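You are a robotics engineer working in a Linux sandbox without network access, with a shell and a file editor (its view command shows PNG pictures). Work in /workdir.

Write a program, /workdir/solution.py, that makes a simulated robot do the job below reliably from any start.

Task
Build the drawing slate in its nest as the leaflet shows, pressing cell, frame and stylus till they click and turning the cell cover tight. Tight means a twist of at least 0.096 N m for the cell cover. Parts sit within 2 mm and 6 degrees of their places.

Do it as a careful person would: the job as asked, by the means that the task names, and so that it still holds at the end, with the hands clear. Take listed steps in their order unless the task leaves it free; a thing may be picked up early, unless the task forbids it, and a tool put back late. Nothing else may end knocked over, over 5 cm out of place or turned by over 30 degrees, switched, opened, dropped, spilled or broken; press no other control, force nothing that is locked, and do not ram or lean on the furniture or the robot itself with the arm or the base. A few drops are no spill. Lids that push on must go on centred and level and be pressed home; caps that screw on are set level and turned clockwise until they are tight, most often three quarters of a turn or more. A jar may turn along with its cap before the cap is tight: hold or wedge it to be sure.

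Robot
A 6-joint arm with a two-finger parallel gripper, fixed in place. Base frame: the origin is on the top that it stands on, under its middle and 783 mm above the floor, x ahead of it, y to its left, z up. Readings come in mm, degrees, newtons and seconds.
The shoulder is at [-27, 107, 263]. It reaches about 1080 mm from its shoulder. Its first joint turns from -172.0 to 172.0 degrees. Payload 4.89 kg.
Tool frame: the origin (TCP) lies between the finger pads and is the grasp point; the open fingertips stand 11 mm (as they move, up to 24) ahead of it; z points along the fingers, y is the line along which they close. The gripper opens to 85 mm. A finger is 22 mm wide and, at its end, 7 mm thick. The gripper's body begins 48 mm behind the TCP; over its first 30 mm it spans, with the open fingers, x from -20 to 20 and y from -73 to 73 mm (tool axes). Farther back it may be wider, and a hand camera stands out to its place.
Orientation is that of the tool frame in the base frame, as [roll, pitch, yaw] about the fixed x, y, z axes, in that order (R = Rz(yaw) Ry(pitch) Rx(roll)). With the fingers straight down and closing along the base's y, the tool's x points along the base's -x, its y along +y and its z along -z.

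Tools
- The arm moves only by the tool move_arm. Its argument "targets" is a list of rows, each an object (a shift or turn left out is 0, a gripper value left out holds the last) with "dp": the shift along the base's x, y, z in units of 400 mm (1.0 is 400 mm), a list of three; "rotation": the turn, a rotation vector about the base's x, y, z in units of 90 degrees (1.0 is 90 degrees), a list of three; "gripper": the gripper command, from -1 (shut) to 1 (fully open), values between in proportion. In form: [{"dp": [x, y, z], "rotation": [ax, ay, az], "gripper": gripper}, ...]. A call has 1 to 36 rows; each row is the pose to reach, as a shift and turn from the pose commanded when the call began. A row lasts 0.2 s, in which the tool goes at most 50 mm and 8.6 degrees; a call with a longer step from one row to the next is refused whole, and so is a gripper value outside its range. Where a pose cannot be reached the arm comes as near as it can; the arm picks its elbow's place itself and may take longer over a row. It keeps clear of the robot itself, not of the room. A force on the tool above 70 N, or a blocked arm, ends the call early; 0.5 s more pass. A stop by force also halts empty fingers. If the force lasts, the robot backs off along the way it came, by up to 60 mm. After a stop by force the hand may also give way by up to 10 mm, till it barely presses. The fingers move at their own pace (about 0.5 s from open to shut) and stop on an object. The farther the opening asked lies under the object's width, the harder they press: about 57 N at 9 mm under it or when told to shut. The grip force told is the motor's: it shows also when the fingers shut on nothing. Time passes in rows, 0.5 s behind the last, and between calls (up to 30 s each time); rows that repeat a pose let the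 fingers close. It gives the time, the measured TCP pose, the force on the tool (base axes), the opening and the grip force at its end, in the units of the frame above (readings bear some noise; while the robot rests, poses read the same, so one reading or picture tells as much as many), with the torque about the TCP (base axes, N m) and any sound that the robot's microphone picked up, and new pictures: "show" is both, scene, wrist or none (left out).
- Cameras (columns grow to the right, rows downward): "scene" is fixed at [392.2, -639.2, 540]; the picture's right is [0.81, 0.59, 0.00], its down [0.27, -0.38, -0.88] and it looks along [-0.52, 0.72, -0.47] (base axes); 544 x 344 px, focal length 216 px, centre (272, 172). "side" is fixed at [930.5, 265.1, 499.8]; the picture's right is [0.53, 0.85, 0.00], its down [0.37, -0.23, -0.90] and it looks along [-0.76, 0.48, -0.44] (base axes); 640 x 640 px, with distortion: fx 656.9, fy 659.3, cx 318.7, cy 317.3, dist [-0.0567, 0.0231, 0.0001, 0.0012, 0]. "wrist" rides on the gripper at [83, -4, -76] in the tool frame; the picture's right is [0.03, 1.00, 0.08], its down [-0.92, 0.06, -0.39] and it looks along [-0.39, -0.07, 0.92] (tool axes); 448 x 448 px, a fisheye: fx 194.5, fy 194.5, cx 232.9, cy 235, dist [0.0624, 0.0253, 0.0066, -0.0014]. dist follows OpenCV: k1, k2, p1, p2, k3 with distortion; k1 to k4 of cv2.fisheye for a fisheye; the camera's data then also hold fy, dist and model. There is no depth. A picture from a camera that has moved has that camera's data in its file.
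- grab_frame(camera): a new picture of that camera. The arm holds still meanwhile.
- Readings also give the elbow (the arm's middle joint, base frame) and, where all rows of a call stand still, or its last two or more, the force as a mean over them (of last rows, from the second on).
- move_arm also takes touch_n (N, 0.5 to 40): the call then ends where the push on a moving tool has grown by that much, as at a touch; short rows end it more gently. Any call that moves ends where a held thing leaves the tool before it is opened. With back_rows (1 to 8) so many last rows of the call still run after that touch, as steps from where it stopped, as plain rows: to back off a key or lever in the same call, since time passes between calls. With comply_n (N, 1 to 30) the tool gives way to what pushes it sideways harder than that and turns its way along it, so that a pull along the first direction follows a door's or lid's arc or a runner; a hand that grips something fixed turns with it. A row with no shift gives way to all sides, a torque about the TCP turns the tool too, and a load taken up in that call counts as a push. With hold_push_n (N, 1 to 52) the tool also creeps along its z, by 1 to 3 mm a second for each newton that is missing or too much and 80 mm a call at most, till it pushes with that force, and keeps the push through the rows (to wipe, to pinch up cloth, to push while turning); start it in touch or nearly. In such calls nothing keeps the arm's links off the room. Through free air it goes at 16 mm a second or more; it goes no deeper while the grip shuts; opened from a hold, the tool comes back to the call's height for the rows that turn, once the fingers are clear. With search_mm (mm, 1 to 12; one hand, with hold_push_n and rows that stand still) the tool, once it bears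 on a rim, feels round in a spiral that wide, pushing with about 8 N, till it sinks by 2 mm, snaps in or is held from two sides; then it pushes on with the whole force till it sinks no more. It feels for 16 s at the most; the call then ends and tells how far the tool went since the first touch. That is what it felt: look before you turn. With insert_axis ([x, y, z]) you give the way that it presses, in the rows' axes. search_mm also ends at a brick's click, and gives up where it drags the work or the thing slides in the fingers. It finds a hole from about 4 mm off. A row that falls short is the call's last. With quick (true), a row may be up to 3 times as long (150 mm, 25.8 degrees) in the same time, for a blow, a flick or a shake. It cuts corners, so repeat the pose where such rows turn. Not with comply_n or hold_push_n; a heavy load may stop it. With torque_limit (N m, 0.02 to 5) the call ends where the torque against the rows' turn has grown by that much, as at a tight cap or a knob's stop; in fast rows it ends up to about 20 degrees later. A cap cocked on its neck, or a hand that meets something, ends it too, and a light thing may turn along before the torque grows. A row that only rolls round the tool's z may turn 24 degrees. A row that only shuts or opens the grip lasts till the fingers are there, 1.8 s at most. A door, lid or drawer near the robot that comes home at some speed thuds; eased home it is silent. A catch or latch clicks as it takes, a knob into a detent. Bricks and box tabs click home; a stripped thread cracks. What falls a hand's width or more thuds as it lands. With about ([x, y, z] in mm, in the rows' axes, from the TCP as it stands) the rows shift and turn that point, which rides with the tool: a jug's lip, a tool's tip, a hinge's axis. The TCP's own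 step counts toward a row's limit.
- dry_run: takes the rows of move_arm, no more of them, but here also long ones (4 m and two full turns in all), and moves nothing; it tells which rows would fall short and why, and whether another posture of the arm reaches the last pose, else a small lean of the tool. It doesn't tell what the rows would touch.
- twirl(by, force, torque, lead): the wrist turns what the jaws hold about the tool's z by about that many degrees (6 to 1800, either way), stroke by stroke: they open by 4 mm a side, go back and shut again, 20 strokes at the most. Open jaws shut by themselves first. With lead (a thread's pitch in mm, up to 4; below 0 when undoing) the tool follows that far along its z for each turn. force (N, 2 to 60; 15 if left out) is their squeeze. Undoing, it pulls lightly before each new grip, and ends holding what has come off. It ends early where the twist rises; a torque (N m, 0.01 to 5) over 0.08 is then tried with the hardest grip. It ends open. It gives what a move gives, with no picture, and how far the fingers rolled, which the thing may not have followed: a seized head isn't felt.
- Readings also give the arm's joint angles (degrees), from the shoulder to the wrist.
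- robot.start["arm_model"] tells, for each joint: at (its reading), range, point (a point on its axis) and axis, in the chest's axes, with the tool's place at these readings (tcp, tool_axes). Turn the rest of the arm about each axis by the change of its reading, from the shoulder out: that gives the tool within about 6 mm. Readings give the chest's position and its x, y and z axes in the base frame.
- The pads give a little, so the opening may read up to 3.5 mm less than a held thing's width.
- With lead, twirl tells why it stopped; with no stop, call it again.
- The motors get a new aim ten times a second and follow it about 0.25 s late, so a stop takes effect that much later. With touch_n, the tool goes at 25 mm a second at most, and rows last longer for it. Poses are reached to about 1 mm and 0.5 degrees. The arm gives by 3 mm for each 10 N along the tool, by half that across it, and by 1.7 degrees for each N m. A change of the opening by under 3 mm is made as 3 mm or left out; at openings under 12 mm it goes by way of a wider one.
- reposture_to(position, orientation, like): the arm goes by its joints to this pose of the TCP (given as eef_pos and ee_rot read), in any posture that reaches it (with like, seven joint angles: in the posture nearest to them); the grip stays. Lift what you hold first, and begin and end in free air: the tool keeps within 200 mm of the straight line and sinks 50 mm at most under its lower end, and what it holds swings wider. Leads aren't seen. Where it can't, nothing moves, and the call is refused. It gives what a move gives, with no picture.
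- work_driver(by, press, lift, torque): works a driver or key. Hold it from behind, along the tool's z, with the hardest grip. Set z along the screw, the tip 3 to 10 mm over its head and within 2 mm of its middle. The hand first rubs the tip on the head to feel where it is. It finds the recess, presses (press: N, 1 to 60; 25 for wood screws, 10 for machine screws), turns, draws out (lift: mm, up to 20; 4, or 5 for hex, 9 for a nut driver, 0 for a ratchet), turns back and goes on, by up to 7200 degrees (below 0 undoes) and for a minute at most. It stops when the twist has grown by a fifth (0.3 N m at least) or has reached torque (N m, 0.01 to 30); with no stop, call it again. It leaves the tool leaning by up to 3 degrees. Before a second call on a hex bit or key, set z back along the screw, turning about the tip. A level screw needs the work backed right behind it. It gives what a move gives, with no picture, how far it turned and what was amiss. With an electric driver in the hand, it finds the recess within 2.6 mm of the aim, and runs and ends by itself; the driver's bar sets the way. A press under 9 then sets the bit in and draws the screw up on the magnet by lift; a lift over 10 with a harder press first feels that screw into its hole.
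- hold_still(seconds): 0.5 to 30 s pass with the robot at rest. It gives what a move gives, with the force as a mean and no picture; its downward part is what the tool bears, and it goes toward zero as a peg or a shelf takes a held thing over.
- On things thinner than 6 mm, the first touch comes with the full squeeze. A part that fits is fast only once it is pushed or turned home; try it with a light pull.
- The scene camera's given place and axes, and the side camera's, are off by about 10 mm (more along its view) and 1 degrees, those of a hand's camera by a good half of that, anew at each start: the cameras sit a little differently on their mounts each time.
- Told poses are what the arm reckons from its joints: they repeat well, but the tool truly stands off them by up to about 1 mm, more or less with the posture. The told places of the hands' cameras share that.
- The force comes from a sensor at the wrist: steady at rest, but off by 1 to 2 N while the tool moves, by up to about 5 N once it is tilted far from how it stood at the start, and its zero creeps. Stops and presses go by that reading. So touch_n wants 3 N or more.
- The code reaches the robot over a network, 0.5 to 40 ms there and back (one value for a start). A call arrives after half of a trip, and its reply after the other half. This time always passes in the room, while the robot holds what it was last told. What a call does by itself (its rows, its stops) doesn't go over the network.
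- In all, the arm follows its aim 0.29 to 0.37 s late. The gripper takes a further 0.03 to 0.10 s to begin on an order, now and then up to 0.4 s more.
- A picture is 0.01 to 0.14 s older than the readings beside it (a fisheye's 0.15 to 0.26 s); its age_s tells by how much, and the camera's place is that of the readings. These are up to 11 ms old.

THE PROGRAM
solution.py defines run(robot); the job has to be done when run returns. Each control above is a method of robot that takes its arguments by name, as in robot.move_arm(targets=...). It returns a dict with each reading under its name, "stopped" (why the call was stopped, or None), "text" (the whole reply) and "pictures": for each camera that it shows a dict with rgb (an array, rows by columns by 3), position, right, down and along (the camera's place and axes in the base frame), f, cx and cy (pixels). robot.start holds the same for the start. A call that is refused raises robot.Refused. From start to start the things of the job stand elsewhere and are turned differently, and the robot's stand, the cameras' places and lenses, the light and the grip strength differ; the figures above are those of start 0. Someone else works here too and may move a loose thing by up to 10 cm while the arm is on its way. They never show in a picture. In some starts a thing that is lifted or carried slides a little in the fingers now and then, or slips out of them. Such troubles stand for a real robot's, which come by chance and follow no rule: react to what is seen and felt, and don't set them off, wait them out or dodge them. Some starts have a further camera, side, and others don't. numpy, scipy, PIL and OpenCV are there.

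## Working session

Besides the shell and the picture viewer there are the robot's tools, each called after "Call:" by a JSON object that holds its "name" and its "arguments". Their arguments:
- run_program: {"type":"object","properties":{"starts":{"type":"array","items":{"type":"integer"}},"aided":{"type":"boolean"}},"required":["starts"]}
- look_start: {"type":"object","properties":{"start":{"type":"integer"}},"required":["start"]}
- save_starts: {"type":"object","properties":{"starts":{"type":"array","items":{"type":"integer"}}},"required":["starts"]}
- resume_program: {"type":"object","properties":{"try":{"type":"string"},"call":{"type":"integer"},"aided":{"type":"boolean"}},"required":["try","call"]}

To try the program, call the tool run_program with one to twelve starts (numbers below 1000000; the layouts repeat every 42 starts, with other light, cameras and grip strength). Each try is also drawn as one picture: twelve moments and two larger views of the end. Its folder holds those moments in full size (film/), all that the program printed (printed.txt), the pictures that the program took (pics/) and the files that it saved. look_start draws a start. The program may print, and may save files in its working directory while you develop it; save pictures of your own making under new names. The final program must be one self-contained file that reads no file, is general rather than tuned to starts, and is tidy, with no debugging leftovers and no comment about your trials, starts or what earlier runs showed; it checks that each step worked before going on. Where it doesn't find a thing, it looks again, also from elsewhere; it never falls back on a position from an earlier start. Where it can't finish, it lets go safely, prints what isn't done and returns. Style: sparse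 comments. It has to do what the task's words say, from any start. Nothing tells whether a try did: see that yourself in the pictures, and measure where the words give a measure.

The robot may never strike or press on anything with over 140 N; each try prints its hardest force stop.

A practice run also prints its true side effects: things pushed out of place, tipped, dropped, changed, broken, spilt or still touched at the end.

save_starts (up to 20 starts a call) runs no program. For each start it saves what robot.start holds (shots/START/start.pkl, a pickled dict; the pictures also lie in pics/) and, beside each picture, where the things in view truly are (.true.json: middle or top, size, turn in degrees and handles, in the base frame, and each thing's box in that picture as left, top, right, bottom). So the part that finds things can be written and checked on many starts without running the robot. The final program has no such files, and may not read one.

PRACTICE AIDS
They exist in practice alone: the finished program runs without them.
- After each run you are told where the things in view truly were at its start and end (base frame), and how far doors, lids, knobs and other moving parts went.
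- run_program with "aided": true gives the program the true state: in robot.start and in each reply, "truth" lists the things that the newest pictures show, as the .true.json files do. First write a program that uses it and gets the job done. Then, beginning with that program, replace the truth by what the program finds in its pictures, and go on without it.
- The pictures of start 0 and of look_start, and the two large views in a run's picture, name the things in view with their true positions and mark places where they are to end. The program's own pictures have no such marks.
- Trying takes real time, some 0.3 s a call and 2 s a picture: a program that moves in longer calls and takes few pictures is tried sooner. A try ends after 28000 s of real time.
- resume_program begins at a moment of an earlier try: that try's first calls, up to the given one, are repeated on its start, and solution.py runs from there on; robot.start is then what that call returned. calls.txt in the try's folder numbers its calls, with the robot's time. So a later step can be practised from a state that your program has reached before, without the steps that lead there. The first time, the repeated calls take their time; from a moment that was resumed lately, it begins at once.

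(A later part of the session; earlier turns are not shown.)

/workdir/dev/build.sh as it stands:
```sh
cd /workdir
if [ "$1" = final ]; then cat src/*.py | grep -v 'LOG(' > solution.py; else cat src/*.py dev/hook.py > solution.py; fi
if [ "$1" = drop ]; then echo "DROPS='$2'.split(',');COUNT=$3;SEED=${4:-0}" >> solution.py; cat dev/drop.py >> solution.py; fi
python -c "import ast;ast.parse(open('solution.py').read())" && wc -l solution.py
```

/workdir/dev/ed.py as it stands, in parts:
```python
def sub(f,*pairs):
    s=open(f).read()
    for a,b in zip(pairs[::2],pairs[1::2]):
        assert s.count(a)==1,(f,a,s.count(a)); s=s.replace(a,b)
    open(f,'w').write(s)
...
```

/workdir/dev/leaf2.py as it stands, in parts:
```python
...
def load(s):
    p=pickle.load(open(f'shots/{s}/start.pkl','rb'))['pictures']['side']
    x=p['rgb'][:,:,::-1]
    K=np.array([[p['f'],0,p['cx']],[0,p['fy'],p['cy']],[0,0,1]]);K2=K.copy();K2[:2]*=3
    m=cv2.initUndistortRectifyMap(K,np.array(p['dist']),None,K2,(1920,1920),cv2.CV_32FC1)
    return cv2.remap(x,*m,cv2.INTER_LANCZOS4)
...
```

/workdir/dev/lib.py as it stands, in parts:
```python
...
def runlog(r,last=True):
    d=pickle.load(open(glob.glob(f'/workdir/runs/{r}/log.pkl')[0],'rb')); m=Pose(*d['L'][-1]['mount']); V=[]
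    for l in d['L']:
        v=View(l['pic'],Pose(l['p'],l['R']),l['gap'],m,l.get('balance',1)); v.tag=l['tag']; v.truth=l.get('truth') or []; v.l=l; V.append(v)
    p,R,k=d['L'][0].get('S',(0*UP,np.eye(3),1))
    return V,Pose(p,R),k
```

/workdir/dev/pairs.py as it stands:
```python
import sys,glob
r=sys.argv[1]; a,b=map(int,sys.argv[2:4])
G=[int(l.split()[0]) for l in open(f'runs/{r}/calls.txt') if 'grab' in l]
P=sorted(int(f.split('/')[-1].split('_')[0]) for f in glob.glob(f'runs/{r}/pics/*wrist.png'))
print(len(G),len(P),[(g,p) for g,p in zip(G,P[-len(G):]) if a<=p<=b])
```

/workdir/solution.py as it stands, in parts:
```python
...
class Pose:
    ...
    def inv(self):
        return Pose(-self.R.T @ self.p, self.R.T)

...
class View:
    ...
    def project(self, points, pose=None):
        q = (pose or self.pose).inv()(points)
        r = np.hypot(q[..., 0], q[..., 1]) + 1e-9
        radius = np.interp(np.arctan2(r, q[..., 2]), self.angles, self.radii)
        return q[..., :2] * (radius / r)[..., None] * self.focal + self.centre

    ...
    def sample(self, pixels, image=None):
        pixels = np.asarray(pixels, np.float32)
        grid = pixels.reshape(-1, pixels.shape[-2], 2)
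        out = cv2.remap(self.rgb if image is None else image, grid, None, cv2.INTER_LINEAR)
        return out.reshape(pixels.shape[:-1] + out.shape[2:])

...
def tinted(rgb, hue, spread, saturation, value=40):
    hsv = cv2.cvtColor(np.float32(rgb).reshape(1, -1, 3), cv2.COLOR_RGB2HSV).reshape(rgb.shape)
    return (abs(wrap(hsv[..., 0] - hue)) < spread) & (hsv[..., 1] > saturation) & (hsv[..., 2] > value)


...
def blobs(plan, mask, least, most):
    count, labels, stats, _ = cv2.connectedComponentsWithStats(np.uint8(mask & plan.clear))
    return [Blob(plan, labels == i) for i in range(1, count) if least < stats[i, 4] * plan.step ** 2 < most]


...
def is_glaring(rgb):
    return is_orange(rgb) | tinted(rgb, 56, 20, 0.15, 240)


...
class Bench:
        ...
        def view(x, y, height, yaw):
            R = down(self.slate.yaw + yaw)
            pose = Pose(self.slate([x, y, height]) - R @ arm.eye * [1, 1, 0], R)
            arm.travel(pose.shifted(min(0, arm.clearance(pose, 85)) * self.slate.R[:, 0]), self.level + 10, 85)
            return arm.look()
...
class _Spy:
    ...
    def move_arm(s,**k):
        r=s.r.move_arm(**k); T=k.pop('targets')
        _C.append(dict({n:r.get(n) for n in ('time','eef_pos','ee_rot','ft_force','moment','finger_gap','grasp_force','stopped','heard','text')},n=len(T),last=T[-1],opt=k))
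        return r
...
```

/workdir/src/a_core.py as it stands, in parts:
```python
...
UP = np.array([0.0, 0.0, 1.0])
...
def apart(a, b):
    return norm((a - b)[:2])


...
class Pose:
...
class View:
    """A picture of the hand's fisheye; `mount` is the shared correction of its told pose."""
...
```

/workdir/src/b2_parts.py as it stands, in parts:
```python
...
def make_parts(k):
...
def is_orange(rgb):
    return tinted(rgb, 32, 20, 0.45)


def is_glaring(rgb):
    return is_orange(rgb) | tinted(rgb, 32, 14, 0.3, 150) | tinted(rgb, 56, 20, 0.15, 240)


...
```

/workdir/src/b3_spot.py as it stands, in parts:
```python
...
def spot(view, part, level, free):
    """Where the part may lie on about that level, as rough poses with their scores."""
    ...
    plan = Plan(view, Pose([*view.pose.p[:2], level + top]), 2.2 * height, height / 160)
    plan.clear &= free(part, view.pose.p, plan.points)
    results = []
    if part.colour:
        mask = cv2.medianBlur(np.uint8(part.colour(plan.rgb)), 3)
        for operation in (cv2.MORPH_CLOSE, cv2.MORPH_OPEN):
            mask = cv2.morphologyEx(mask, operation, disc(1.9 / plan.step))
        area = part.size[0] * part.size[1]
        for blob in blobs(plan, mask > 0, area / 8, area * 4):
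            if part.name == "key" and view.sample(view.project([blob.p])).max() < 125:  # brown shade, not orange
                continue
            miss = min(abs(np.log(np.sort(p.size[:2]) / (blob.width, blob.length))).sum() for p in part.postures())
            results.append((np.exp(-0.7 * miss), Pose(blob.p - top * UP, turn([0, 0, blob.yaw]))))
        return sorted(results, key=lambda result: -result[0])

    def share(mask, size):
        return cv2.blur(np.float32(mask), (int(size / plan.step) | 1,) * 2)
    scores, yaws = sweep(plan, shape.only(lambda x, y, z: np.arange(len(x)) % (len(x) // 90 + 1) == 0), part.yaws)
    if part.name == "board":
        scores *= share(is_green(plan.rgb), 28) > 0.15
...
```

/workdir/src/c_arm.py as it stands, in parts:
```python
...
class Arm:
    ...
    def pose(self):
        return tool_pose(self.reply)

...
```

```bash
cd /workdir && cat > dev/e.py <<'EOF'
from ed import *
sub('src/b3_spot.py','''        for blob in blobs(plan, mask > 0, area / 8, area * 4):
''','''        for blob in blobs(plan, mask > 0, area / 8, area * 4):
            if part.name == "key" and view.sample(view.project([blob.p])).max() < 125:  # brown shade, not orange
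                continue
''')
sub('src/b2_parts.py','is_orange(rgb) | tinted(rgb, 56, 20, 0.15, 240)','is_orange(rgb) | tinted(rgb, 32, 14, 0.3, 150) | tinted(rgb, 56, 20, 0.15, 240)')
EOF
python dev/e.py && sed -i 's/for floor in (0,100)/for floor in (0,0)/' dev/t.py && python dev/t.py && cat > dev/t2.py <<'EOF'
from lib import *
V,S,k=runlog('101_start12610'); P=make_parts(k)['key']
for i in (62,64,74,131): print(i,[(round(s,2),S.inv()(q.p).round()) for s,q in spot(V[i],P,S.p[2],lambda a,b,pts: np.ones(pts.shape[:-1],bool))])
EOF
python dev/t2.py; sh dev/build.sh final && python dev/unused.py; awk 'length>120' solution.py | wc -l; grep -c -E "LOG|truth|open\(|pickle" solution.py; cp -r src bak/src_102
```

```text
key 147 [0.77 0.77] [0.99 0.99] worst drops [0. 0. 0. 0.]
slider 185 [0.81 0.81] [1. 1.] worst drops [0. 0. 0. 0.]
62 [(np.float64(0.66), array([-362.,  -75.,    1.])), (np.float64(0.58), array([-309.,  -80.,    1.])), (np.float64(0.48), array([-256.,  -92.,    1.]))]
64 [(np.float64(0.41), array([-309.,  -81.,    1.]))]
74 []
131 [(np.float64(0.9), array([-72., -88.,   0.]))]
1732 solution.py
0
0
```

```bash
cd /workdir && cat > dev/t.py <<'EOF'
from lib import *
import lib
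g=dict(vars(lib)); exec(open('bak/src_101/b3_spot.py').read(),g); old=g['spot']
for f in sorted(glob.glob('runs/101*/log.pkl')+glob.glob('runs/064*/log.pkl')+glob.glob('runs/04[89]*/log.pkl')):
    d=pickle.load(open(f,'rb')); m=Pose(*d['L'][-1]['mount']); p,R,k=d['L'][0]['S']; part=make_parts(k)['key']
    first=[s for s in d['S'] if s['name']=='key'][:1]
    for i in list(range(8,15))+[s['views'][0] for s in first]:
        l=d['L'][i]; T=[t for t in l['truth'] or [] if t['name']=='erase key']
        if not T: continue
        c=np.array(T[0]['centre']); v=View(l['pic'],Pose(l['p'],l['R']),l['gap'],m,l.get('balance',1))
        H=[[(s,q) for s,q in fn(v,part,p[2],lambda a,b,pts: np.ones(pts.shape[:-1],bool)) if apart(q.p,c)<14] for fn in (old,spot)]
        if H[0] and not H[1]: print(f[5:-8],i,round(H[0][0][0],2),v.sample(v.project([H[0][0][1].p+.7*part.size[2]*UP])),round(apart(v.pose.p,c)),T[0]['tilt'])
EOF
python dev/t.py
```

```text
(no output)
```

Call:
{"name": "run_program", "arguments": {"starts": [12603,12604,12605,12606,12608,12609,12611,12612,12616,12624,12632,12635]}}

```text
start 12603: the program ran to its end; ended at 944 s after 502 calls; force stops 0; side effects: none; picture: runs/102_start12603/film.png
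truly, at the start (base frame, mm): round magnet middle [777.0, -63.0, 14.0], turned 24.0 degrees; round magnet middle [948.0, 52.0, 14.0], turned 41.0 degrees; slate circuit board middle [622.0, -76.0, 15.0], turned -144.0 degrees; erase key middle [983.0, 69.0, 11.0], turned -82.0 degrees; lock slider middle [661.0, 24.0, 8.0], turned -137.0 degrees; screen panel middle [522.0, -133.0, 15.0], turned -167.0 degrees; coin cell middle [859.0, -6.0, 13.0], turned 14.0 degrees; slate frame middle [499.0, -13.0, 19.0], turned -71.0 degrees; cell cover middle [958.0, -7.0, 6.0], turned -149.0 degrees; stylus middle [712.0, -140.0, 3.0], turned 62.0 degrees; front shell middle [407.0, 220.0, 9.0], turned 33.0 degrees; battery middle [449.0, 237.0, 9.0], turned -145.0 degrees; toy handle number two middle [443.0, 246.0, 6.0], turned -145.0 degrees; foam tray middle [101.0, 418.0, 23.0], turned -148.0 degrees; foam tray middle [318.0, 566.0, 23.0], turned -146.0 degrees; front shell middle [671.0, 421.0, 9.0], turned 24.0 degrees
truly, at the end (base frame, mm): round magnet middle [747.0, 97.0, 12.0], turned 81.0 degrees; round magnet middle [712.0, 76.0, 12.0], turned 91.0 degrees; slate circuit board middle [786.0, 121.0, 16.0], turned 31.0 degrees; erase key middle [795.0, 107.0, 21.0], turned -92.0 degrees; lock slider middle [775.0, 73.0, 17.0], turned -149.0 degrees; screen panel middle [729.0, 87.0, 17.0], turned -149.0 degrees; coin cell middle [779.0, 134.0, 17.0], turned 33.0 degrees; slate frame middle [744.0, 95.0, 22.0], turned 31.0 degrees; cell cover middle [779.0, 133.0, 26.0], turned 162.0 degrees; stylus middle [712.0, 116.0, 27.0], turned 31.0 degrees; slate back middle [744.0, 95.0, 13.0], turned 31.0 degrees; small parts board middle [880.0, 10.0, 6.0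], turned 33.0 degrees; slate parts board middle [548.0, -79.0, 8.0], turned 27.0 degrees; slate leaflet middle [1017.0, 278.0, 131.0], turned 30.0 degrees; battery middle [449.0, 237.0, 9.0], turned -145.0 degrees; toy handle number two middle [443.0, 246.0, 6.0], turned -145.0 degrees

start 12604: the program ran to its end; ended at 1053 s after 552 calls; force stops 0; side effects: none; picture: runs/102_start12604/film.png
truly, at the start (base frame, mm): round magnet middle [927.0, 33.0, 14.0], turned -176.0 degrees; round magnet middle [823.0, 24.0, 14.0], turned -158.0 degrees; slate circuit board middle [624.0, 126.0, 14.0], turned -161.0 degrees; erase key middle [807.0, 73.0, 5.0], turned 172.0 degrees; lock slider middle [694.0, 135.0, 7.0], turned -126.0 degrees; screen panel middle [517.0, 86.0, 14.0], turned -149.0 degrees; coin cell middle [725.0, 12.0, 13.0], turned 18.0 degrees; slate frame middle [538.0, 212.0, 13.0], turned 136.0 degrees; cell cover middle [961.0, -22.0, 5.0], turned 165.0 degrees; stylus middle [572.0, -54.0, 2.0], turned 0.0 degrees; slate parts board middle [545.0, 136.0, 7.0], turned 20.0 degrees; slate back middle [796.0, 164.0, 12.0], turned 6.0 degrees; small parts board middle [850.0, 28.0, 5.0], turned 7.0 degrees
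truly, at the end (base frame, mm): round magnet middle [800.0, 164.0, 11.0], turned -107.0 degrees; round magnet middle [758.0, 160.0, 11.0], turned -74.0 degrees; slate circuit board middle [847.0, 168.0, 15.0], turned 5.0 degrees; erase key middle [849.0, 151.0, 21.0], turned 161.0 degrees; lock slider middle [815.0, 128.0, 17.0], turned -174.0 degrees; screen panel middle [779.0, 161.0, 17.0], turned -174.0 degrees; coin cell middle [846.0, 183.0, 16.0], turned 162.0 degrees; slate frame middle [796.0, 163.0, 21.0], turned 6.0 degrees; cell cover middle [846.0, 183.0, 26.0], turned 60.0 degrees; stylus middle [775.0, 197.0, 27.0], turned 6.0 degrees; slate back middle [796.0, 163.0, 12.0], turned 6.0 degrees; small parts board middle [850.0, 28.0, 5.0], turned 7.0 degrees; slate leaflet middle [1103.0, 204.0, 127.0], turned 1.0 degrees; slate parts board middle [545.0, 136.0, 7.0], turned 20.0 degrees; battery middle [914.0, 480.0, 8.0], turned -179.0 degrees; front shell middle [870.0, 489.0, 8.0], turned -1.0 degrees

start 12605: the program ran to its end; ended at 911 s after 511 calls; force stops 0; side effects: none; picture: runs/102_start12605/film.png
truly, at the start (base frame, mm): round magnet middle [176.0, 652.0, 16.0], turned -91.0 degrees; round magnet middle [210.0, 868.0, 16.0], turned -121.0 degrees; slate circuit board middle [124.0, 553.0, 16.0], turned -132.0 degrees; erase key middle [248.0, 801.0, 6.0], turned -146.0 degrees; lock slider middle [176.0, 629.0, 15.0], turned 173.0 degrees; screen panel middle [110.0, 436.0, 16.0], turned 66.0 degrees; coin cell middle [188.0, 757.0, 15.0], turned 58.0 degrees; slate frame middle [11.0, 542.0, 16.0], turned 133.0 degrees; cell cover middle [223.0, 889.0, 13.0], turned 75.0 degrees; stylus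 middle [61.0, 320.0, 4.0], turned -171.0 degrees; front shell middle [-256.0, 542.0, 9.0], turned 86.0 degrees; battery middle [-245.0, 586.0, 9.0], turned -92.0 degrees; toy handle number two middle [-256.0, 587.0, 6.0], turned -92.0 degrees; slate parts board middle [77.0, 488.0, 9.0], turned 83.0 degrees
truly, at the end (base frame, mm): round magnet middle [41.0, 698.0, 13.0], turned -119.0 degrees; round magnet middle [45.0, 742.0, 13.0], turned -130.0 degrees; slate circuit board middle [50.0, 791.0, 17.0], turned 83.0 degrees; erase key middle [68.0, 789.0, 23.0], turned -111.0 degrees; lock slider middle [85.0, 750.0, 19.0], turned -96.0 degrees; screen panel middle [43.0, 720.0, 19.0], turned 84.0 degrees; coin cell middle [35.0, 793.0, 18.0], turned 10.0 degrees; slate frame middle [45.0, 738.0, 24.0], turned 84.0 degrees; cell cover middle [35.0, 793.0, 28.0], turned 46.0 degrees; stylus middle [6.0, 724.0, 29.0], turned 84.0 degrees; slate back middle [45.0, 738.0, 14.0], turned 84.0 degrees; small parts board middle [193.0, 785.0, 6.0], turned 81.0 degrees; slate parts board middle [77.0, 488.0, 9.0], turned 83.0 degrees; slate leaflet middle [62.0, 1079.0, 140.0], turned 85.0 degrees; battery middle [-242.0, 916.0, 9.0], turned -101.0 degrees; front shell middle [-259.0, 874.0, 9.0], turned 77.0 degrees

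start 12606: the program ran to its end; ended at 930 s after 492 calls; force stops 0; side effects: none; picture: runs/102_start12606/film.png
truly, at the start (base frame, mm): round magnet middle [658.0, 43.0, 9.0], turned -147.0 degrees; round magnet middle [741.0, 100.0, 9.0], turned -157.0 degrees; slate circuit board middle [548.0, 12.0, 9.0], turned 39.0 degrees; erase key middle [798.0, 125.0, 5.0], turned -133.0 degrees; lock slider middle [683.0, 130.0, 2.0], turned 75.0 degrees; screen panel middle [477.0, -61.0, 9.0], turned 26.0 degrees; coin cell middle [819.0, 163.0, 8.0], turned -165.0 degrees; slate frame middle [453.0, 81.0, 8.0], turned -39.0 degrees; cell cover middle [771.0, 58.0, 0.0], turned -72.0 degrees; stylus middle [498.0, -159.0, 3.0], turned 87.0 degrees; battery middle [317.0, 277.0, 4.0], turned -132.0 degrees; battery lead middle [277.0, 286.0, 11.0]; toy handle number two middle [308.0, 285.0, 0.0], turned -132.0 degrees; front shell middle [280.0, 251.0, 4.0], turned 46.0 degrees; slate back middle [635.0, 204.0, 7.0], turned 44.0 degrees; slate parts board middle [482.0, -11.0, 2.0], turned 48.0 degrees
truly, at the end (base frame, mm): round magnet middle [639.0, 206.0, 6.0], turned -78.0 degrees; round magnet middle [609.0, 178.0, 6.0], turned -99.0 degrees; slate circuit board middle [672.0, 238.0, 10.0], turned 44.0 degrees; erase key middle [683.0, 226.0, 15.0], turned -158.0 degrees; lock slider middle [671.0, 189.0, 11.0], turned 44.0 degrees; screen panel middle [624.0, 192.0, 11.0], turned 44.0 degrees; coin cell middle [662.0, 249.0, 11.0], turned -149.0 degrees; slate frame middle [636.0, 204.0, 16.0], turned 44.0 degrees; cell cover middle [661.0, 248.0, 20.0], turned -16.0 degrees; stylus middle [600.0, 217.0, 21.0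], turned 44.0 degrees; slate back middle [636.0, 204.0, 7.0], turned 44.0 degrees; small parts board middle [758.0, 118.0, 0.0], turned 38.0 degrees; slate parts board middle [482.0, -11.0, 2.0], turned 48.0 degrees; slate leaflet middle [858.0, 431.0, 127.0], turned 47.0 degrees; battery middle [317.0, 277.0, 4.0], turned -132.0 degrees; toy handle number two middle [308.0, 285.0, 0.0], turned -132.0 degrees
Trying the screen again: it slipped out of the fingers.

start 12608: the program ran to its end; ended at 929 s after 520 calls; force stops 0; side effects: none; picture: runs/102_start12608/film.png
truly, at the start (base frame, mm): round magnet middle [441.0, -489.0, 8.0], turned -16.0 degrees; round magnet middle [517.0, -557.0, 8.0], turned 144.0 degrees; slate circuit board middle [397.0, -364.0, 9.0], turned -48.0 degrees; erase key middle [473.0, -587.0, -1.0], turned 6.0 degrees; lock slider middle [627.0, -644.0, 7.0], turned -90.0 degrees; screen panel middle [306.0, -302.0, 8.0], turned -60.0 degrees; coin cell middle [588.0, -626.0, 7.0], turned 158.0 degrees; slate frame middle [496.0, -250.0, 6.0], turned 89.0 degrees; cell cover middle [419.0, -550.0, 0.0], turned -60.0 degrees; stylus middle [228.0, -342.0, 2.0], turned -48.0 degrees; slate parts board middle [365.0, -301.0, 2.0], turned -37.0 degrees; slate back middle [595.0, -442.0, 7.0], turned -42.0 degrees; small parts board middle [532.0, -573.0, -1.0], turned -43.0 degrees; battery middle [643.0, -118.0, 3.0], turned 142.0 degrees; front shell middle [614.0, -84.0, 3.0], turned -40.0 degrees; toy handle number two middle [650.0, -109.0, -1.0], turned 142.0 degrees
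truly, at the end (base frame, mm): round magnet middle [598.0, -445.0, 6.0], turned 31.0 degrees; round magnet middle [567.0, -417.0, 6.0], turned -154.0 degrees; slate circuit board middle [634.0, -477.0, 10.0], turned -45.0 degrees; erase key middle [621.0, -489.0, 15.0], turned 30.0 degrees; lock slider middle [583.0, -480.0, 11.0], turned -42.0 degrees; screen panel middle [582.0, -431.0, 11.0], turned -42.0 degrees; coin cell middle [644.0, -466.0, 11.0], turned 153.0 degrees; slate frame middle [595.0, -442.0, 16.0], turned -42.0 degrees; cell cover middle [643.0, -465.0, 21.0], turned -116.0 degrees; stylus middle [606.0, -404.0, 21.0], turned -42.0 degrees; slate back middle [595.0, -442.0, 7.0], turned -42.0 degrees; small parts board middle [532.0, -573.0, -1.0], turned -43.0 degrees; slate parts board middle [365.0, -301.0, 2.0], turned -37.0 degrees; slate leaflet middle [842.0, -648.0, 126.0], turned -42.0 degrees; battery middle [643.0, -118.0, 3.0], turned 142.0 degrees; battery middle [908.0, -314.0, 3.0], turned 133.0 degrees

start 12609: the program ran to its end; ended at 937 s after 509 calls; force stops 0; side effects: none; picture: runs/102_start12609/film.png
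truly, at the start (base frame, mm): round magnet middle [195.0, 637.0, 7.0], turned 94.0 degrees; round magnet middle [196.0, 746.0, 7.0], turned 115.0 degrees; slate circuit board middle [104.0, 557.0, 8.0], turned 54.0 degrees; erase key middle [255.0, 890.0, -2.0], turned 28.0 degrees; lock slider middle [191.0, 622.0, 6.0], turned -10.0 degrees; screen panel middle [93.0, 436.0, 8.0], turned -97.0 degrees; coin cell middle [195.0, 855.0, 6.0], turned -107.0 degrees; slate frame middle [-44.0, 481.0, 13.0], turned 63.0 degrees; cell cover middle [208.0, 781.0, 4.0], turned -105.0 degrees; stylus middle [156.0, 536.0, 2.0], turned -85.0 degrees; battery middle [-243.0, 573.0, 1.0], turned -90.0 degrees; front shell middle [-253.0, 529.0, 1.0], turned 88.0 degrees; toy handle number two middle [-255.0, 573.0, -3.0], turned -90.0 degrees; slate parts board middle [56.0, 486.0, 1.0], turned 84.0 degrees; slate back middle [42.0, 732.0, 7.0], turned 86.0 degrees
truly, at the end (base frame, mm): round magnet middle [43.0, 737.0, 5.0], turned 73.0 degrees; round magnet middle [39.0, 691.0, 5.0], turned 140.0 degrees; slate circuit board middle [46.0, 789.0, 10.0], turned 86.0 degrees; erase key middle [65.0, 787.0, 16.0], turned 8.0 degrees; lock slider middle [83.0, 746.0, 11.0], turned 86.0 degrees; screen panel middle [41.0, 714.0, 11.0], turned -94.0 degrees; coin cell middle [30.0, 790.0, 11.0], turned -111.0 degrees; slate frame middle [42.0, 733.0, 16.0], turned 86.0 degrees; cell cover middle [30.0, 790.0, 22.0], turned -171.0 degrees; stylus middle [2.0, 717.0, 22.0], turned 86.0 degrees; slate back middle [42.0, 733.0, 7.0], turned 86.0 degrees; small parts board middle [194.0, 772.0, -2.0], turned 89.0 degrees; slate parts board middle [56.0, 486.0, 1.0], turned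 84.0 degrees; slate leaflet middle [58.0, 1060.0, 122.0], turned 86.0 degrees; battery middle [-243.0, 573.0, 1.0], turned -90.0 degrees; battery middle [-250.0, 902.0, 1.0], turned -99.0 degrees

start 12611: the program ran to its end; ended at 761 s after 406 calls; force stops 0; side effects: none; picture: runs/102_start12611/film.png
truly, at the start (base frame, mm): round magnet middle [286.0, 958.0, 11.0], turned -91.0 degrees; round magnet middle [243.0, 769.0, 11.0], turned -115.0 degrees; slate circuit board middle [162.0, 641.0, 13.0], turned -110.0 degrees; erase key middle [339.0, 850.0, 3.0], turned 112.0 degrees; lock slider middle [316.0, 747.0, 5.0], turned 13.0 degrees; screen panel middle [134.0, 522.0, 13.0], turned 84.0 degrees; coin cell middle [261.0, 860.0, 10.0], turned -106.0 degrees; slate frame middle [42.0, 613.0, 13.0], turned 20.0 degrees; cell cover middle [326.0, 806.0, 3.0], turned -33.0 degrees; stylus middle [27.0, 519.0, 15.0], turned 174.0 degrees; slate parts board middle [110.0, 577.0, 6.0], turned 80.0 degrees; front shell middle [-176.0, 670.0, 6.0], turned 81.0 degrees; battery middle [-161.0, 712.0, 6.0], turned -97.0 degrees; battery lead middle [-199.0, 697.0, 13.0]; toy handle number two middle [-173.0, 714.0, 3.0], turned -97.0 degrees; slate back middle [141.0, 836.0, 11.0], turned 79.0 degrees
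truly, at the end (base frame, mm): round magnet middle [133.0, 796.0, 10.0], turned 140.0 degrees; round magnet middle [142.0, 840.0, 10.0], turned -37.0 degrees; slate circuit board middle [151.0, 889.0, 14.0], turned 79.0 degrees; erase key middle [328.0, 912.0, 3.0], turned 128.0 degrees; lock slider middle [316.0, 747.0, 5.0], turned 13.0 degrees; screen panel middle [134.0, 522.0, 13.0], turned 84.0 degrees; coin cell middle [186.0, 882.0, 14.0], turned -97.0 degrees; slate frame middle [42.0, 613.0, 13.0], turned 20.0 degrees; cell cover middle [326.0, 806.0, 3.0], turned -33.0 degrees; stylus middle [27.0, 519.0, 15.0], turned 174.0 degrees; slate back middle [141.0, 836.0, 11.0], turned 79.0 degrees; small parts board middle [269.0, 884.0, 3.0], turned 76.0 degrees; slate leaflet middle [189.0, 1158.0, 122.0], turned 77.0 degrees; slate parts board middle [110.0, 577.0, 6.0], turned 80.0 degrees; battery middle [-129.0, 1040.0, 6.0], turned -106.0 degrees; front shell middle [-149.0, 1000.0, 6.0], turned 72.0 degrees
Trying the cell again: it slipped out of the fingers.
Trying the cell again: something is in the way beside the cell.
Trying the cell again: something is in the way beside the cell.
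Trying the cell again: something is in the way beside the cell.
Trying the cell again: something is in the way beside the cell.
Trying the cell again: something is in the way beside the cell.
Trying the cell again: something is in the way beside the cell.
Trying the cell again: something is in the way beside the cell.
Trying the cell again: something is in the way beside the cell.
Trying the cell again: something is in the way beside the cell.
Stopped: the cell would not go in: something is in the way beside the cell. Not done: cell, slider, key, screen, frame, cover, stylus.

start 12612: the program ran to its end; ended at 970 s after 514 calls; force stops 0; side effects: none; picture: runs/102_start12612/film.png
truly, at the start (base frame, mm): round magnet middle [283.0, 914.0, 10.0], turned 92.0 degrees; round magnet middle [302.0, 829.0, 10.0], turned 77.0 degrees; slate circuit board middle [298.0, 549.0, 12.0], turned 116.0 degrees; erase key middle [359.0, 812.0, 2.0], turned -127.0 degrees; lock slider middle [328.0, 663.0, 4.0], turned -163.0 degrees; screen panel middle [320.0, 431.0, 12.0], turned 77.0 degrees; coin cell middle [326.0, 729.0, 9.0], turned 118.0 degrees; slate frame middle [143.0, 443.0, 13.0], turned 147.0 degrees; cell cover middle [336.0, 875.0, 2.0], turned 84.0 degrees; stylus middle [263.0, 744.0, -1.0], turned -97.0 degrees; slate parts board middle [277.0, 469.0, 5.0], turned 103.0 degrees
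truly, at the end (base frame, mm): round magnet middle [171.0, 757.0, 9.0], turned 41.0 degrees; round magnet middle [178.0, 711.0, 9.0], turned 126.0 degrees; slate circuit board middle [162.0, 807.0, 14.0], turned 100.0 degrees; erase key middle [180.0, 810.0, 20.0], turned -89.0 degrees; lock slider middle [208.0, 776.0, 15.0], turned -80.0 degrees; screen panel middle [174.0, 733.0, 15.0], turned 100.0 degrees; coin cell middle [145.0, 805.0, 15.0], turned 143.0 degrees; slate frame middle [171.0, 752.0, 20.0], turned 100.0 degrees; cell cover middle [145.0, 805.0, 26.0], turned -120.0 degrees; stylus middle [136.0, 727.0, 26.0], turned 100.0 degrees; slate back middle [171.0, 752.0, 11.0], turned 100.0 degrees; small parts board middle [300.0, 847.0, 1.0], turned 101.0 degrees; slate leaflet middle [113.0, 1062.0, 129.0], turned 99.0 degrees; slate parts board middle [277.0, 469.0, 5.0], turned 103.0 degrees; battery middle [-67.0, 529.0, 5.0], turned -76.0 degrees; toy handle number two middle [-78.0, 526.0, 1.0], turned -76.0 degrees

start 12616: the program ran to its end; ended at 1754 s after 957 calls; force stops 0; side effects: none; picture: runs/102_start12616/film.png
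truly, at the start (base frame, mm): round magnet middle [145.0, 920.0, 13.0], turned 73.0 degrees; round magnet middle [140.0, 813.0, 13.0], turned -79.0 degrees; slate circuit board middle [70.0, 593.0, 14.0], turned -117.0 degrees; erase key middle [76.0, 684.0, 4.0], turned 89.0 degrees; lock slider middle [114.0, 666.0, 6.0], turned -116.0 degrees; screen panel middle [68.0, 477.0, 14.0], turned -84.0 degrees; coin cell middle [137.0, 705.0, 12.0], turned -85.0 degrees; slate frame middle [-98.0, 457.0, 12.0], turned 124.0 degrees; cell cover middle [197.0, 835.0, 4.0], turned 166.0 degrees; stylus middle [0.0, 636.0, 8.0], turned 65.0 degrees; slate parts board middle [31.0, 523.0, 7.0], turned 86.0 degrees
truly, at the end (base frame, mm): round magnet middle [-4.0, 788.0, 11.0], turned 67.0 degrees; round magnet middle [-5.0, 742.0, 11.0], turned -99.0 degrees; slate circuit board middle [-2.0, 839.0, 15.0], turned 89.0 degrees; erase key middle [13.0, 852.0, 29.0], turned -40.0 degrees; lock slider middle [37.0, 799.0, 17.0], turned -92.0 degrees; screen panel middle [-4.0, 764.0, 17.0], turned -91.0 degrees; coin cell middle [-19.0, 839.0, 17.0], turned -92.0 degrees; slate frame middle [-3.0, 784.0, 22.0], turned 89.0 degrees; cell cover middle [-18.0, 840.0, 27.0], turned 114.0 degrees; stylus middle [-42.0, 766.0, 28.0], turned 89.0 degrees; slate back middle [-3.0, 784.0, 13.0], turned 89.0 degrees; small parts board middle [142.0, 835.0, 4.0], turned 89.0 degrees; slate parts board middle [31.0, 523.0, 7.0], turned 86.0 degrees; slate leaflet middle [-7.0, 1094.0, 129.0], turned 89.0 degrees; battery middle [-281.0, 612.0, 7.0], turned -88.0 degrees; battery middle [-302.0, 940.0, 7.0], turned -97.0 degrees
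Trying the cover again: it slipped out of the fingers.
Trying the cover again: the fingers did not get round the cover's fin.
Trying the cover again: the fingers did not get round the cover's fin.
Trying the cover again: the fingers did not get round the cover's fin.
Trying the cover again: the fingers did not get round the cover's fin.
Trying the slider again: it is no longer in its seat.
Trying the key again: it is no longer in its seat.
Trying the slider again: it slipped out of the fingers.
Trying the slider again: something is in the way beside the slider.
Stopped: the key was not found. Not done: key.

start 12624: the program ran to its end; ended at 1154 s after 620 calls; force stops 0; side effects: none; picture: runs/102_start12624/film.png
truly, at the start (base frame, mm): round magnet middle [573.0, -651.0, 7.0], turned -40.0 degrees; round magnet middle [662.0, -711.0, 7.0], turned 127.0 degrees; slate circuit board middle [405.0, -458.0, 8.0], turned -61.0 degrees; erase key middle [576.0, -410.0, -1.0], turned -127.0 degrees; lock slider middle [607.0, -382.0, -4.0], turned 146.0 degrees; screen panel middle [322.0, -375.0, 8.0], turned -19.0 degrees; coin cell middle [481.0, -594.0, 6.0], turned 137.0 degrees; slate frame middle [477.0, -339.0, 7.0], turned -115.0 degrees; cell cover middle [521.0, -633.0, 5.0], turned -114.0 degrees; stylus middle [498.0, -482.0, -4.0], turned -137.0 degrees; slate parts board middle [375.0, -381.0, 1.0], turned -42.0 degrees
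truly, at the end (base frame, mm): round magnet middle [604.0, -481.0, 5.0], turned 28.0 degrees; round magnet middle [638.0, -507.0, 5.0], turned 148.0 degrees; slate circuit board middle [675.0, -538.0, 9.0], turned -38.0 degrees; erase key middle [664.0, -551.0, 15.0], turned 117.0 degrees; lock slider middle [624.0, -544.0, 11.0], turned 141.0 degrees; screen panel middle [621.0, -494.0, 11.0], turned -38.0 degrees; coin cell middle [685.0, -526.0, 10.0], turned -174.0 degrees; slate frame middle [635.0, -505.0, 16.0], turned -38.0 degrees; cell cover middle [685.0, -526.0, 20.0], turned -40.0 degrees; stylus middle [643.0, -466.0, 21.0], turned -38.0 degrees; slate back middle [635.0, -505.0, 6.0], turned -38.0 degrees; small parts board middle [593.0, -669.0, -2.0], turned -34.0 degrees; slate parts board middle [375.0, -381.0, 1.0], turned -42.0 degrees; slate leaflet middle [897.0, -701.0, 135.0], turned -38.0 degrees; battery middle [662.0, -179.0, 2.0], turned 146.0 degrees; battery middle [939.0, -358.0, 2.0], turned 137.0 degrees

start 12632: the program ran to its end; ended at 1162 s after 613 calls; force stops 0; side effects: none; picture: runs/102_start12632/film.png
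truly, at the start (base frame, mm): round magnet middle [159.0, 689.0, 12.0], turned 96.0 degrees; round magnet middle [172.0, 785.0, 12.0], turned -103.0 degrees; slate circuit board middle [108.0, 575.0, 12.0], turned -97.0 degrees; erase key middle [34.0, 882.0, 3.0], turned 180.0 degrees; lock slider middle [207.0, 640.0, 5.0], turned -5.0 degrees; screen panel middle [106.0, 465.0, 12.0], turned -123.0 degrees; coin cell middle [171.0, 877.0, 11.0], turned -111.0 degrees; slate frame middle [-71.0, 491.0, 10.0], turned -81.0 degrees; cell cover middle [226.0, 913.0, 3.0], turned 21.0 degrees; stylus middle [8.0, 657.0, 1.0], turned 158.0 degrees; slate parts board middle [73.0, 505.0, 5.0], turned 89.0 degrees
truly, at the end (base frame, mm): round magnet middle [21.0, 742.0, 9.0], turned -176.0 degrees; round magnet middle [24.0, 783.0, 9.0], turned -17.0 degrees; slate circuit board middle [27.0, 830.0, 13.0], turned 87.0 degrees; erase key middle [44.0, 829.0, 19.0], turned -5.0 degrees; lock slider middle [61.0, 792.0, 15.0], turned 86.0 degrees; screen panel middle [23.0, 763.0, 15.0], turned -94.0 degrees; coin cell middle [13.0, 831.0, 14.0], turned -106.0 degrees; slate frame middle [24.0, 780.0, 19.0], turned 86.0 degrees; cell cover middle [13.0, 830.0, 24.0], turned -33.0 degrees; stylus middle [-11.0, 765.0, 25.0], turned 87.0 degrees; slate back middle [24.0, 780.0, 11.0], turned 86.0 degrees; small parts board middle [168.0, 807.0, 3.0], turned 88.0 degrees; slate parts board middle [73.0, 505.0, 5.0], turned 89.0 degrees; slate leaflet middle [37.0, 1107.0, 133.0], turned 86.0 degrees; battery middle [-260.0, 618.0, 7.0], turned -90.0 degrees; front shell middle [-284.0, 904.0, 7.0], turned 79.0 degrees

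start 12635: the program ran to its end; ended at 991 s after 543 calls; force stops 0; side effects: none; picture: runs/102_start12635/film.png
truly, at the start (base frame, mm): round magnet middle [715.0, -573.0, 10.0], turned 143.0 degrees; round magnet middle [630.0, -516.0, 10.0], turned -35.0 degrees; slate circuit board middle [485.0, -311.0, 9.0], turned -41.0 degrees; erase key middle [750.0, -581.0, 6.0], turned -84.0 degrees; lock slider middle [621.0, -444.0, -3.0], turned 143.0 degrees; screen panel middle [385.0, -268.0, 9.0], turned 143.0 degrees; coin cell middle [550.0, -457.0, 9.0], turned -43.0 degrees; slate frame middle [406.0, -146.0, 10.0], turned -29.0 degrees; cell cover middle [535.0, -516.0, 0.0], turned -116.0 degrees; stylus middle [576.0, -304.0, -2.0], turned -128.0 degrees; slate parts board middle [442.0, -256.0, 2.0], turned -26.0 degrees; slate back middle [667.0, -383.0, 7.0], turned -34.0 degrees; front shell middle [640.0, -26.0, 4.0], turned -32.0 degrees; battery middle [673.0, -57.0, 3.0], turned 150.0 degrees; toy handle number two middle [679.0, -47.0, 0.0], turned 150.0 degrees
truly, at the end (base frame, mm): round magnet middle [670.0, -385.0, 6.0], turned 124.0 degrees; round magnet middle [636.0, -362.0, 6.0], turned 26.0 degrees; slate circuit board middle [708.0, -412.0, 10.0], turned -35.0 degrees; erase key middle [699.0, -426.0, 15.0], turned -46.0 degrees; lock slider middle [659.0, -422.0, 12.0], turned -35.0 degrees; screen panel middle [653.0, -374.0, 12.0], turned 145.0 degrees; coin cell middle [717.0, -400.0, 11.0], turned -19.0 degrees; slate frame middle [667.0, -384.0, 16.0], turned -35.0 degrees; cell cover middle [717.0, -400.0, 21.0], turned -144.0 degrees; stylus middle [673.0, -346.0, 21.0], turned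 -35.0 degrees; slate back middle [667.0, -384.0, 7.0], turned -35.0 degrees; small parts board middle [650.0, -530.0, 0.0], turned -35.0 degrees; slate parts board middle [442.0, -256.0, 2.0], turned -26.0 degrees; slate leaflet middle [939.0, -555.0, 122.0], turned -38.0 degrees; battery middle [961.0, -217.0, 3.0], turned 141.0 degrees; front shell middle [932.0, -182.0, 4.0], turned -41.0 degrees
```

```bash
cd /workdir; ls runs/102_start12611/pics | grep png | sort -n | tail -42 | cut -d_ -f1 | tr '\n' ' '; python dev/zoomseq.py 102_start12611 150 330 180 882 14 80 200
```

```text
253 256 259 272 274 277 292 294 305 307 309 313 320 322 325 337 339 349 351 353 356 364 366 369 379 381 390 392 395 397 399 401 404 416 418 421 428 430 433 443 445 456 28
```

View /workdir/v/a.png

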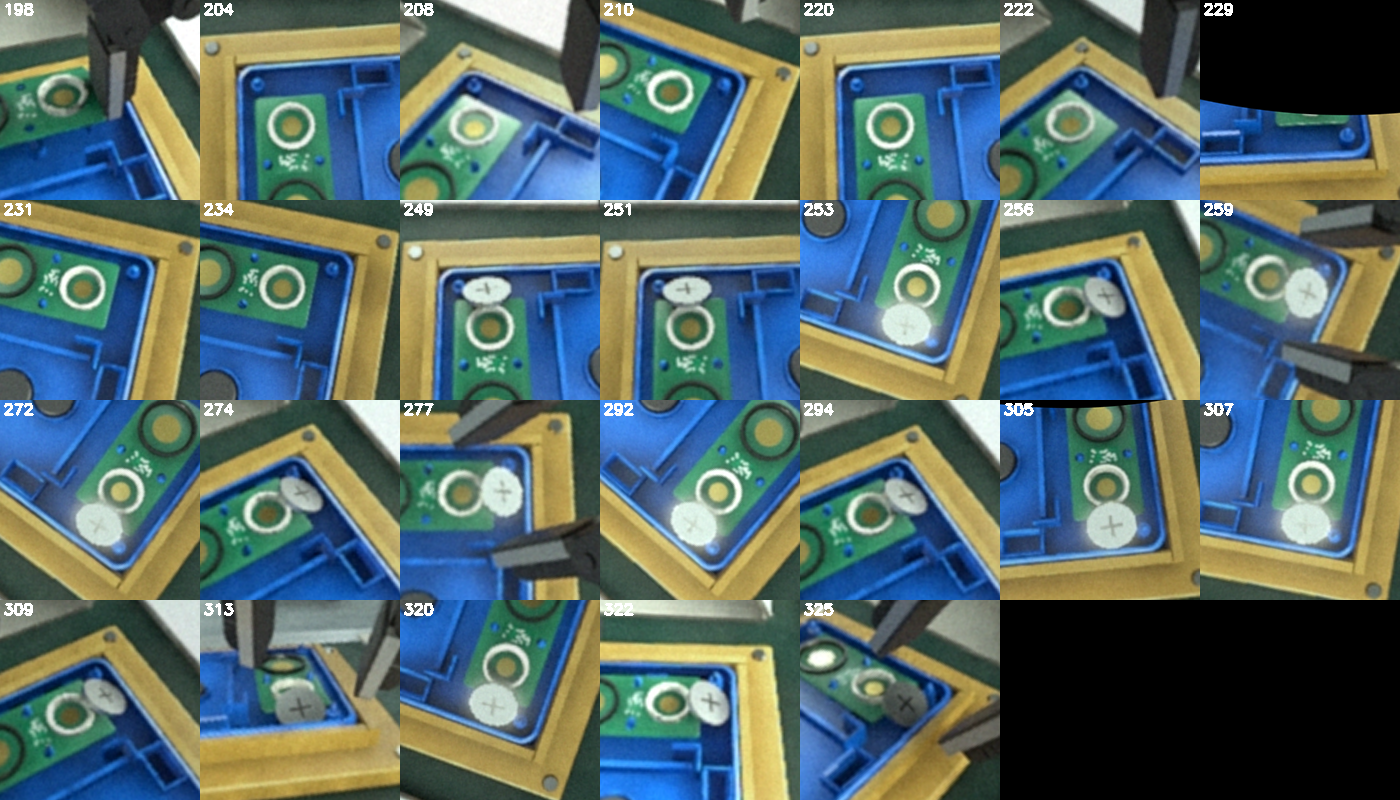

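```bash
cd /workdir && python dev/pairs.py 102_start12616 400 640 | tr -d ' '; python dev/zoomseq.py 102_start12616 440 640 5 830 28 110 175
```

```text
235236[(355,401),(361,407),(364,410),(374,421),(376,423),(378,425),(380,427),(388,436),(394,442),(396,444),(404,452),(406,454),(408,456),(410,459),(423,472),(429,478),(431,480),(445,495),(447,497),(449,499),(451,501),(454,504),(464,515),(466,517),(469,520),(491,543),(494,546),(522,575),(525,579),(528,582),(531,585),(539,593),(542,596),(545,599),(548,602),(559,614),(562,617),(565,620),(568,623),(578,634),(581,637),(584,640)]
32
```

View /workdir/v/a.png

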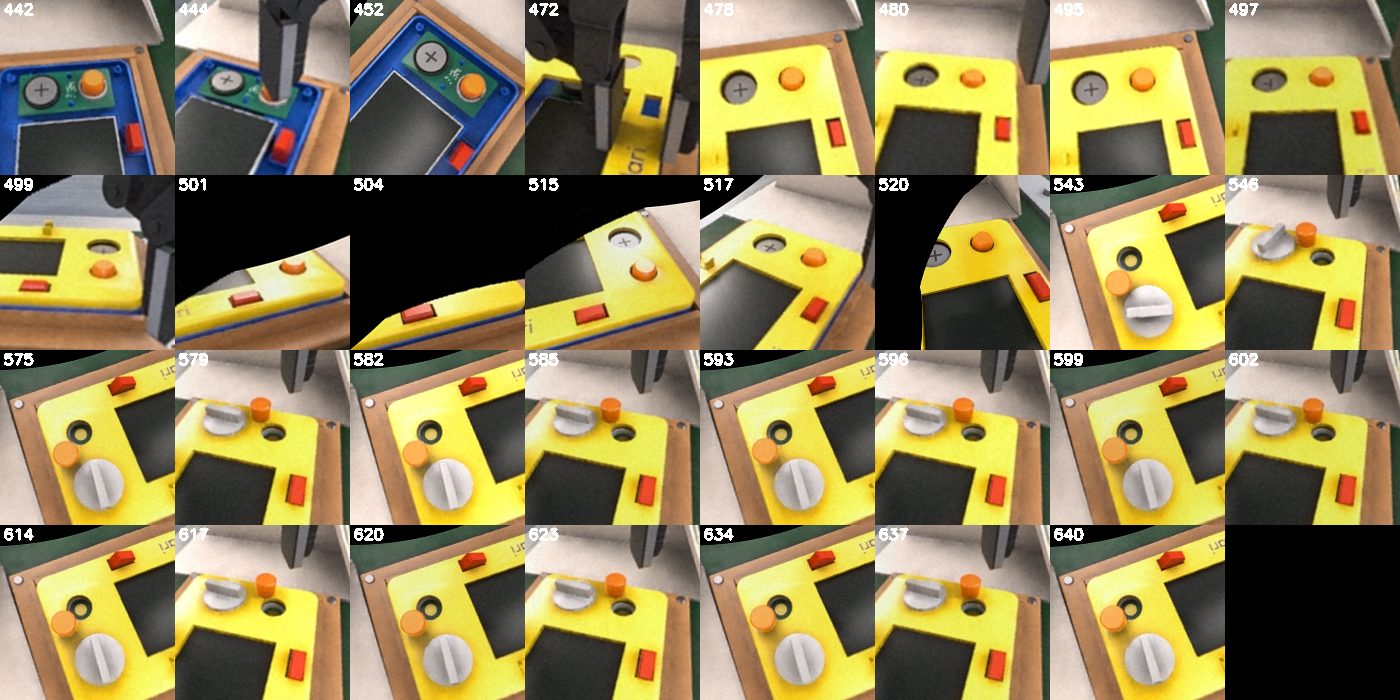

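```bash
cd /workdir; sed -n 469,492p runs/102_start12616/calls.txt | awk '{printf "%s:%.1f ", $1, $2-p; p=$2}'; echo; python - <<'EOF'
import pickle,glob
for f in sorted(glob.glob('/workdir/runs/101*/log.pkl')):
    C=pickle.load(open(f,'rb'))['C']
    i=[i for i,c in enumerate(C) if c['n']==14 and 'hold_push_n' in c['opt'] and len(c['opt'])==1][0]
    print(f[-13:-8],[round(C[j]['time']-C[j-1]['time'],1) for j in range(i-2,i+4)],[C[j]['eef_pos'][2] for j in range(i-2,i+3)],C[i]['ft_force'],[ (C[j]['stopped'] or '')[:60] for j in (i,i+1) if C[j]['stopped']])
EOF
```

```text
469:868.1 470:1.8 471:4.6 472:2.0 473:2.1 474:1.7 475:8.1 476:0.9 477:1.7 478:1.7 479:1.8 480:1.7 481:1.7 482:1.7 483:3.0 484:1.9 485:3.5 486:1.4 487:1.9 488:1.4 489:3.2 490:2.1 491:0.1 492:4.8 
12601 [1.2, 1.8, 3.4, 1.2, 1.8, 1.2] [37.1, 37.0, 36.9, 36.8, 52.5] [0.0, -1.0, 1.0] []
12607 [1.3, 1.8, 3.5, 1.4, 1.9, 1.3] [39.3, 39.2, 39.1, 38.9, 54.5] [0.0, -2.5, 3.0] []
12610 [3.0, 1.8, 3.5, 1.5, 1.9, 1.4] [38.6, 38.5, 38.3, 37.9, 53.1] [1.5, -0.9, 3.2] []
12615 [3.0, 1.9, 3.4, 1.4, 1.8, 1.3] [39.6, 39.6, 39.3, 38.8, 54.5] [-0.1, 0.8, 3.3] []
12617 [2.8, 1.9, 3.5, 2.2, 1.9, 1.3] [42.2, 42.1, 42.0, 42.0, 56.2] [2.0, 0.9, 4.1] []
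12619 [2.6, 1.8, 3.4, 1.4, 1.8, 1.3] [42.7, 42.7, 42.8, 42.3, 57.6] [0.4, 2.3, 3.2] []
12625 [3.0, 1.9, 3.4, 1.5, 1.8, 1.4] [42.0, 41.9, 41.8, 41.4, 56.5] [-0.6, 1.4, 2.8] []
12627 [1.2, 1.9, 3.5, 1.7, 1.8, 1.4] [44.9, 44.9, 45.0, 44.4, 60.3] [1.9, 0.6, 2.9] []
12629 [2.7, 1.9, 3.4, 1.4, 1.9, 1.3] [40.4, 40.3, 40.1, 39.6, 55.1] [1.1, 0.4, 2.0] []
12630 [1.5, 1.9, 3.5, 2.1, 2.0, 1.4] [42.6, 42.5, 42.4, 42.5, 56.9] [-1.6, 0.2, 3.3] []
12634 [1.2, 1.8, 3.4, 1.6, 1.8, 1.3] [42.2, 42.1, 41.9, 41.3, 56.5] [-0.6, -3.1, 2.3] []
12639 [2.7, 1.9, 3.4, 1.4, 1.8, 1.3] [43.0, 42.9, 42.8, 42.1, 57.3] [1.6, -0.9, 2.4] []
```

```bash
cd /workdir && cp solution.py bak/solution_final_102.py && cat > dev/exp_one.py <<'EOF'
import numpy as np
def run(robot):
    def show(tag,r): print(tag,*[r.get(k) for k in ('eef_pos','ft_force','moment','finger_gap')],(r['stopped'] or '')[:60])
    def T():
        d={t['name']:t for t in robot.grab_frame(camera='wrist')['truth']}
        print('   ',[(n[-3:],*d[n]['centre'],d[n]['tilt'],d[n]['yaw']) for n in ('cell cover','slate frame','erase key') if n in d]); return d
    def mv(ps,**k): return robot.move_arm(targets=[{'dp':list(np.array(p,float)/400)} for p in ps],**k)
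    def jaws(g): return robot.move_arm(targets=[{'gripper':g/42.5-1}]*3)
    p=np.array(robot.start['eef_pos']); print(p,robot.start['ee_rot'],robot.start['ft_force'],robot.start['moment'])
    a=np.degrees(np.arctan2(839.5-p[1],-18.3-p[0])); a=np.radians(88.6+45*round((a-88.6)/45)); d=np.array([np.cos(a),np.sin(a),0]); print(d)
    #BODY
    show('slid',mv([d*5.5*i/14 for i in range(1,15)],hold_push_n=3)); T()
    #END
    show('open',jaws(robot.start['finger_gap']+5)); T()
    mv([(0,0,z) for z in (4,8,12,16,16,16)]); T()
EOF
cp dev/exp_one.py solution.py
```

```text
(no output)
```

Call:
{"name": "resume_program", "arguments": {"try": "102_start12616", "call": 484, "aided": true}}

```text
start 12616: the program ran to its end; ended at 912 s after 6 calls; force stops 0; side effects: none; picture: runs/103_start12616/film.png
truly, at the start (base frame, mm): round magnet middle [145.0, 920.0, 13.0], turned 73.0 degrees; round magnet middle [140.0, 813.0, 13.0], turned -79.0 degrees; slate circuit board middle [70.0, 593.0, 14.0], turned -117.0 degrees; erase key middle [76.0, 684.0, 4.0], turned 89.0 degrees; lock slider middle [114.0, 666.0, 6.0], turned -116.0 degrees; screen panel middle [68.0, 477.0, 14.0], turned -84.0 degrees; coin cell middle [137.0, 705.0, 12.0], turned -85.0 degrees; slate frame middle [-98.0, 457.0, 12.0], turned 124.0 degrees; cell cover middle [197.0, 835.0, 4.0], turned 166.0 degrees; stylus middle [0.0, 636.0, 8.0], turned 65.0 degrees; slate parts board middle [31.0, 523.0, 7.0], turned 86.0 degrees
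truly, at the end (base frame, mm): round magnet middle [-3.0, 788.0, 11.0], turned 65.0 degrees; round magnet middle [-5.0, 741.0, 11.0], turned -97.0 degrees; slate circuit board middle [-2.0, 839.0, 15.0], turned 88.0 degrees; erase key middle [3.0, 851.0, 29.0], turned -39.0 degrees; lock slider middle [37.0, 800.0, 21.0], turned -92.0 degrees; screen panel middle [-4.0, 765.0, 17.0], turned -92.0 degrees; coin cell middle [-18.0, 840.0, 17.0], turned -94.0 degrees; slate frame middle [-3.0, 784.0, 22.0], turned 88.0 degrees; cell cover middle [-18.0, 840.0, 29.0], turned 73.0 degrees; stylus middle [0.0, 636.0, 8.0], turned 65.0 degrees; slate back middle [-3.0, 784.0, 13.0], turned 88.0 degrees; small parts board middle [142.0, 835.0, 4.0], turned 89.0 degrees; slate leaflet middle [-7.0, 1094.0, 129.0], turned 89.0 degrees; battery middle [-302.0, 940.0, 7.0], turned -97.0 degrees; front shell middle [-315.0, 897.0, 8.0], turned 81.0 degrees; toy handle number three middle [-313.0, 942.0, 4.0], turned -97.0 degrees
[-17.9 845.5  47.3] [-179.7, 0.1, 28.5] [-1.4, -0.5, 3.0] [0.08, -0.22, 0.01]
[-0.02443218 -0.99970149  0.        ]
slid [-17.6, 839.8, 46.9] [-1.1, 0.4, 0.7] [0.01, -0.11, -0.01] 29.7 
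    [('ver', -18.0, 839.0, 30.0, 1, 73.0), ('ame', -3.0, 784.0, 22.0, 0, 89.0), ('key', 3.0, 850.0, 29.0, 180, -39.0)]
open [-18.0, 839.8, 46.4] [-1.0, 0.0, 0.5] [0.0, -0.12, 0.0] 34.3 
    [('ver', -18.0, 840.0, 29.0, 0, 73.0), ('ame', -3.0, 784.0, 22.0, 0, 88.0), ('key', 3.0, 851.0, 29.0, 180, -39.0)]
    [('ver', -18.0, 840.0, 29.0, 0, 73.0), ('ame', -3.0, 784.0, 22.0, 0, 88.0), ('key', 3.0, 851.0, 29.0, 180, -39.0)]
```

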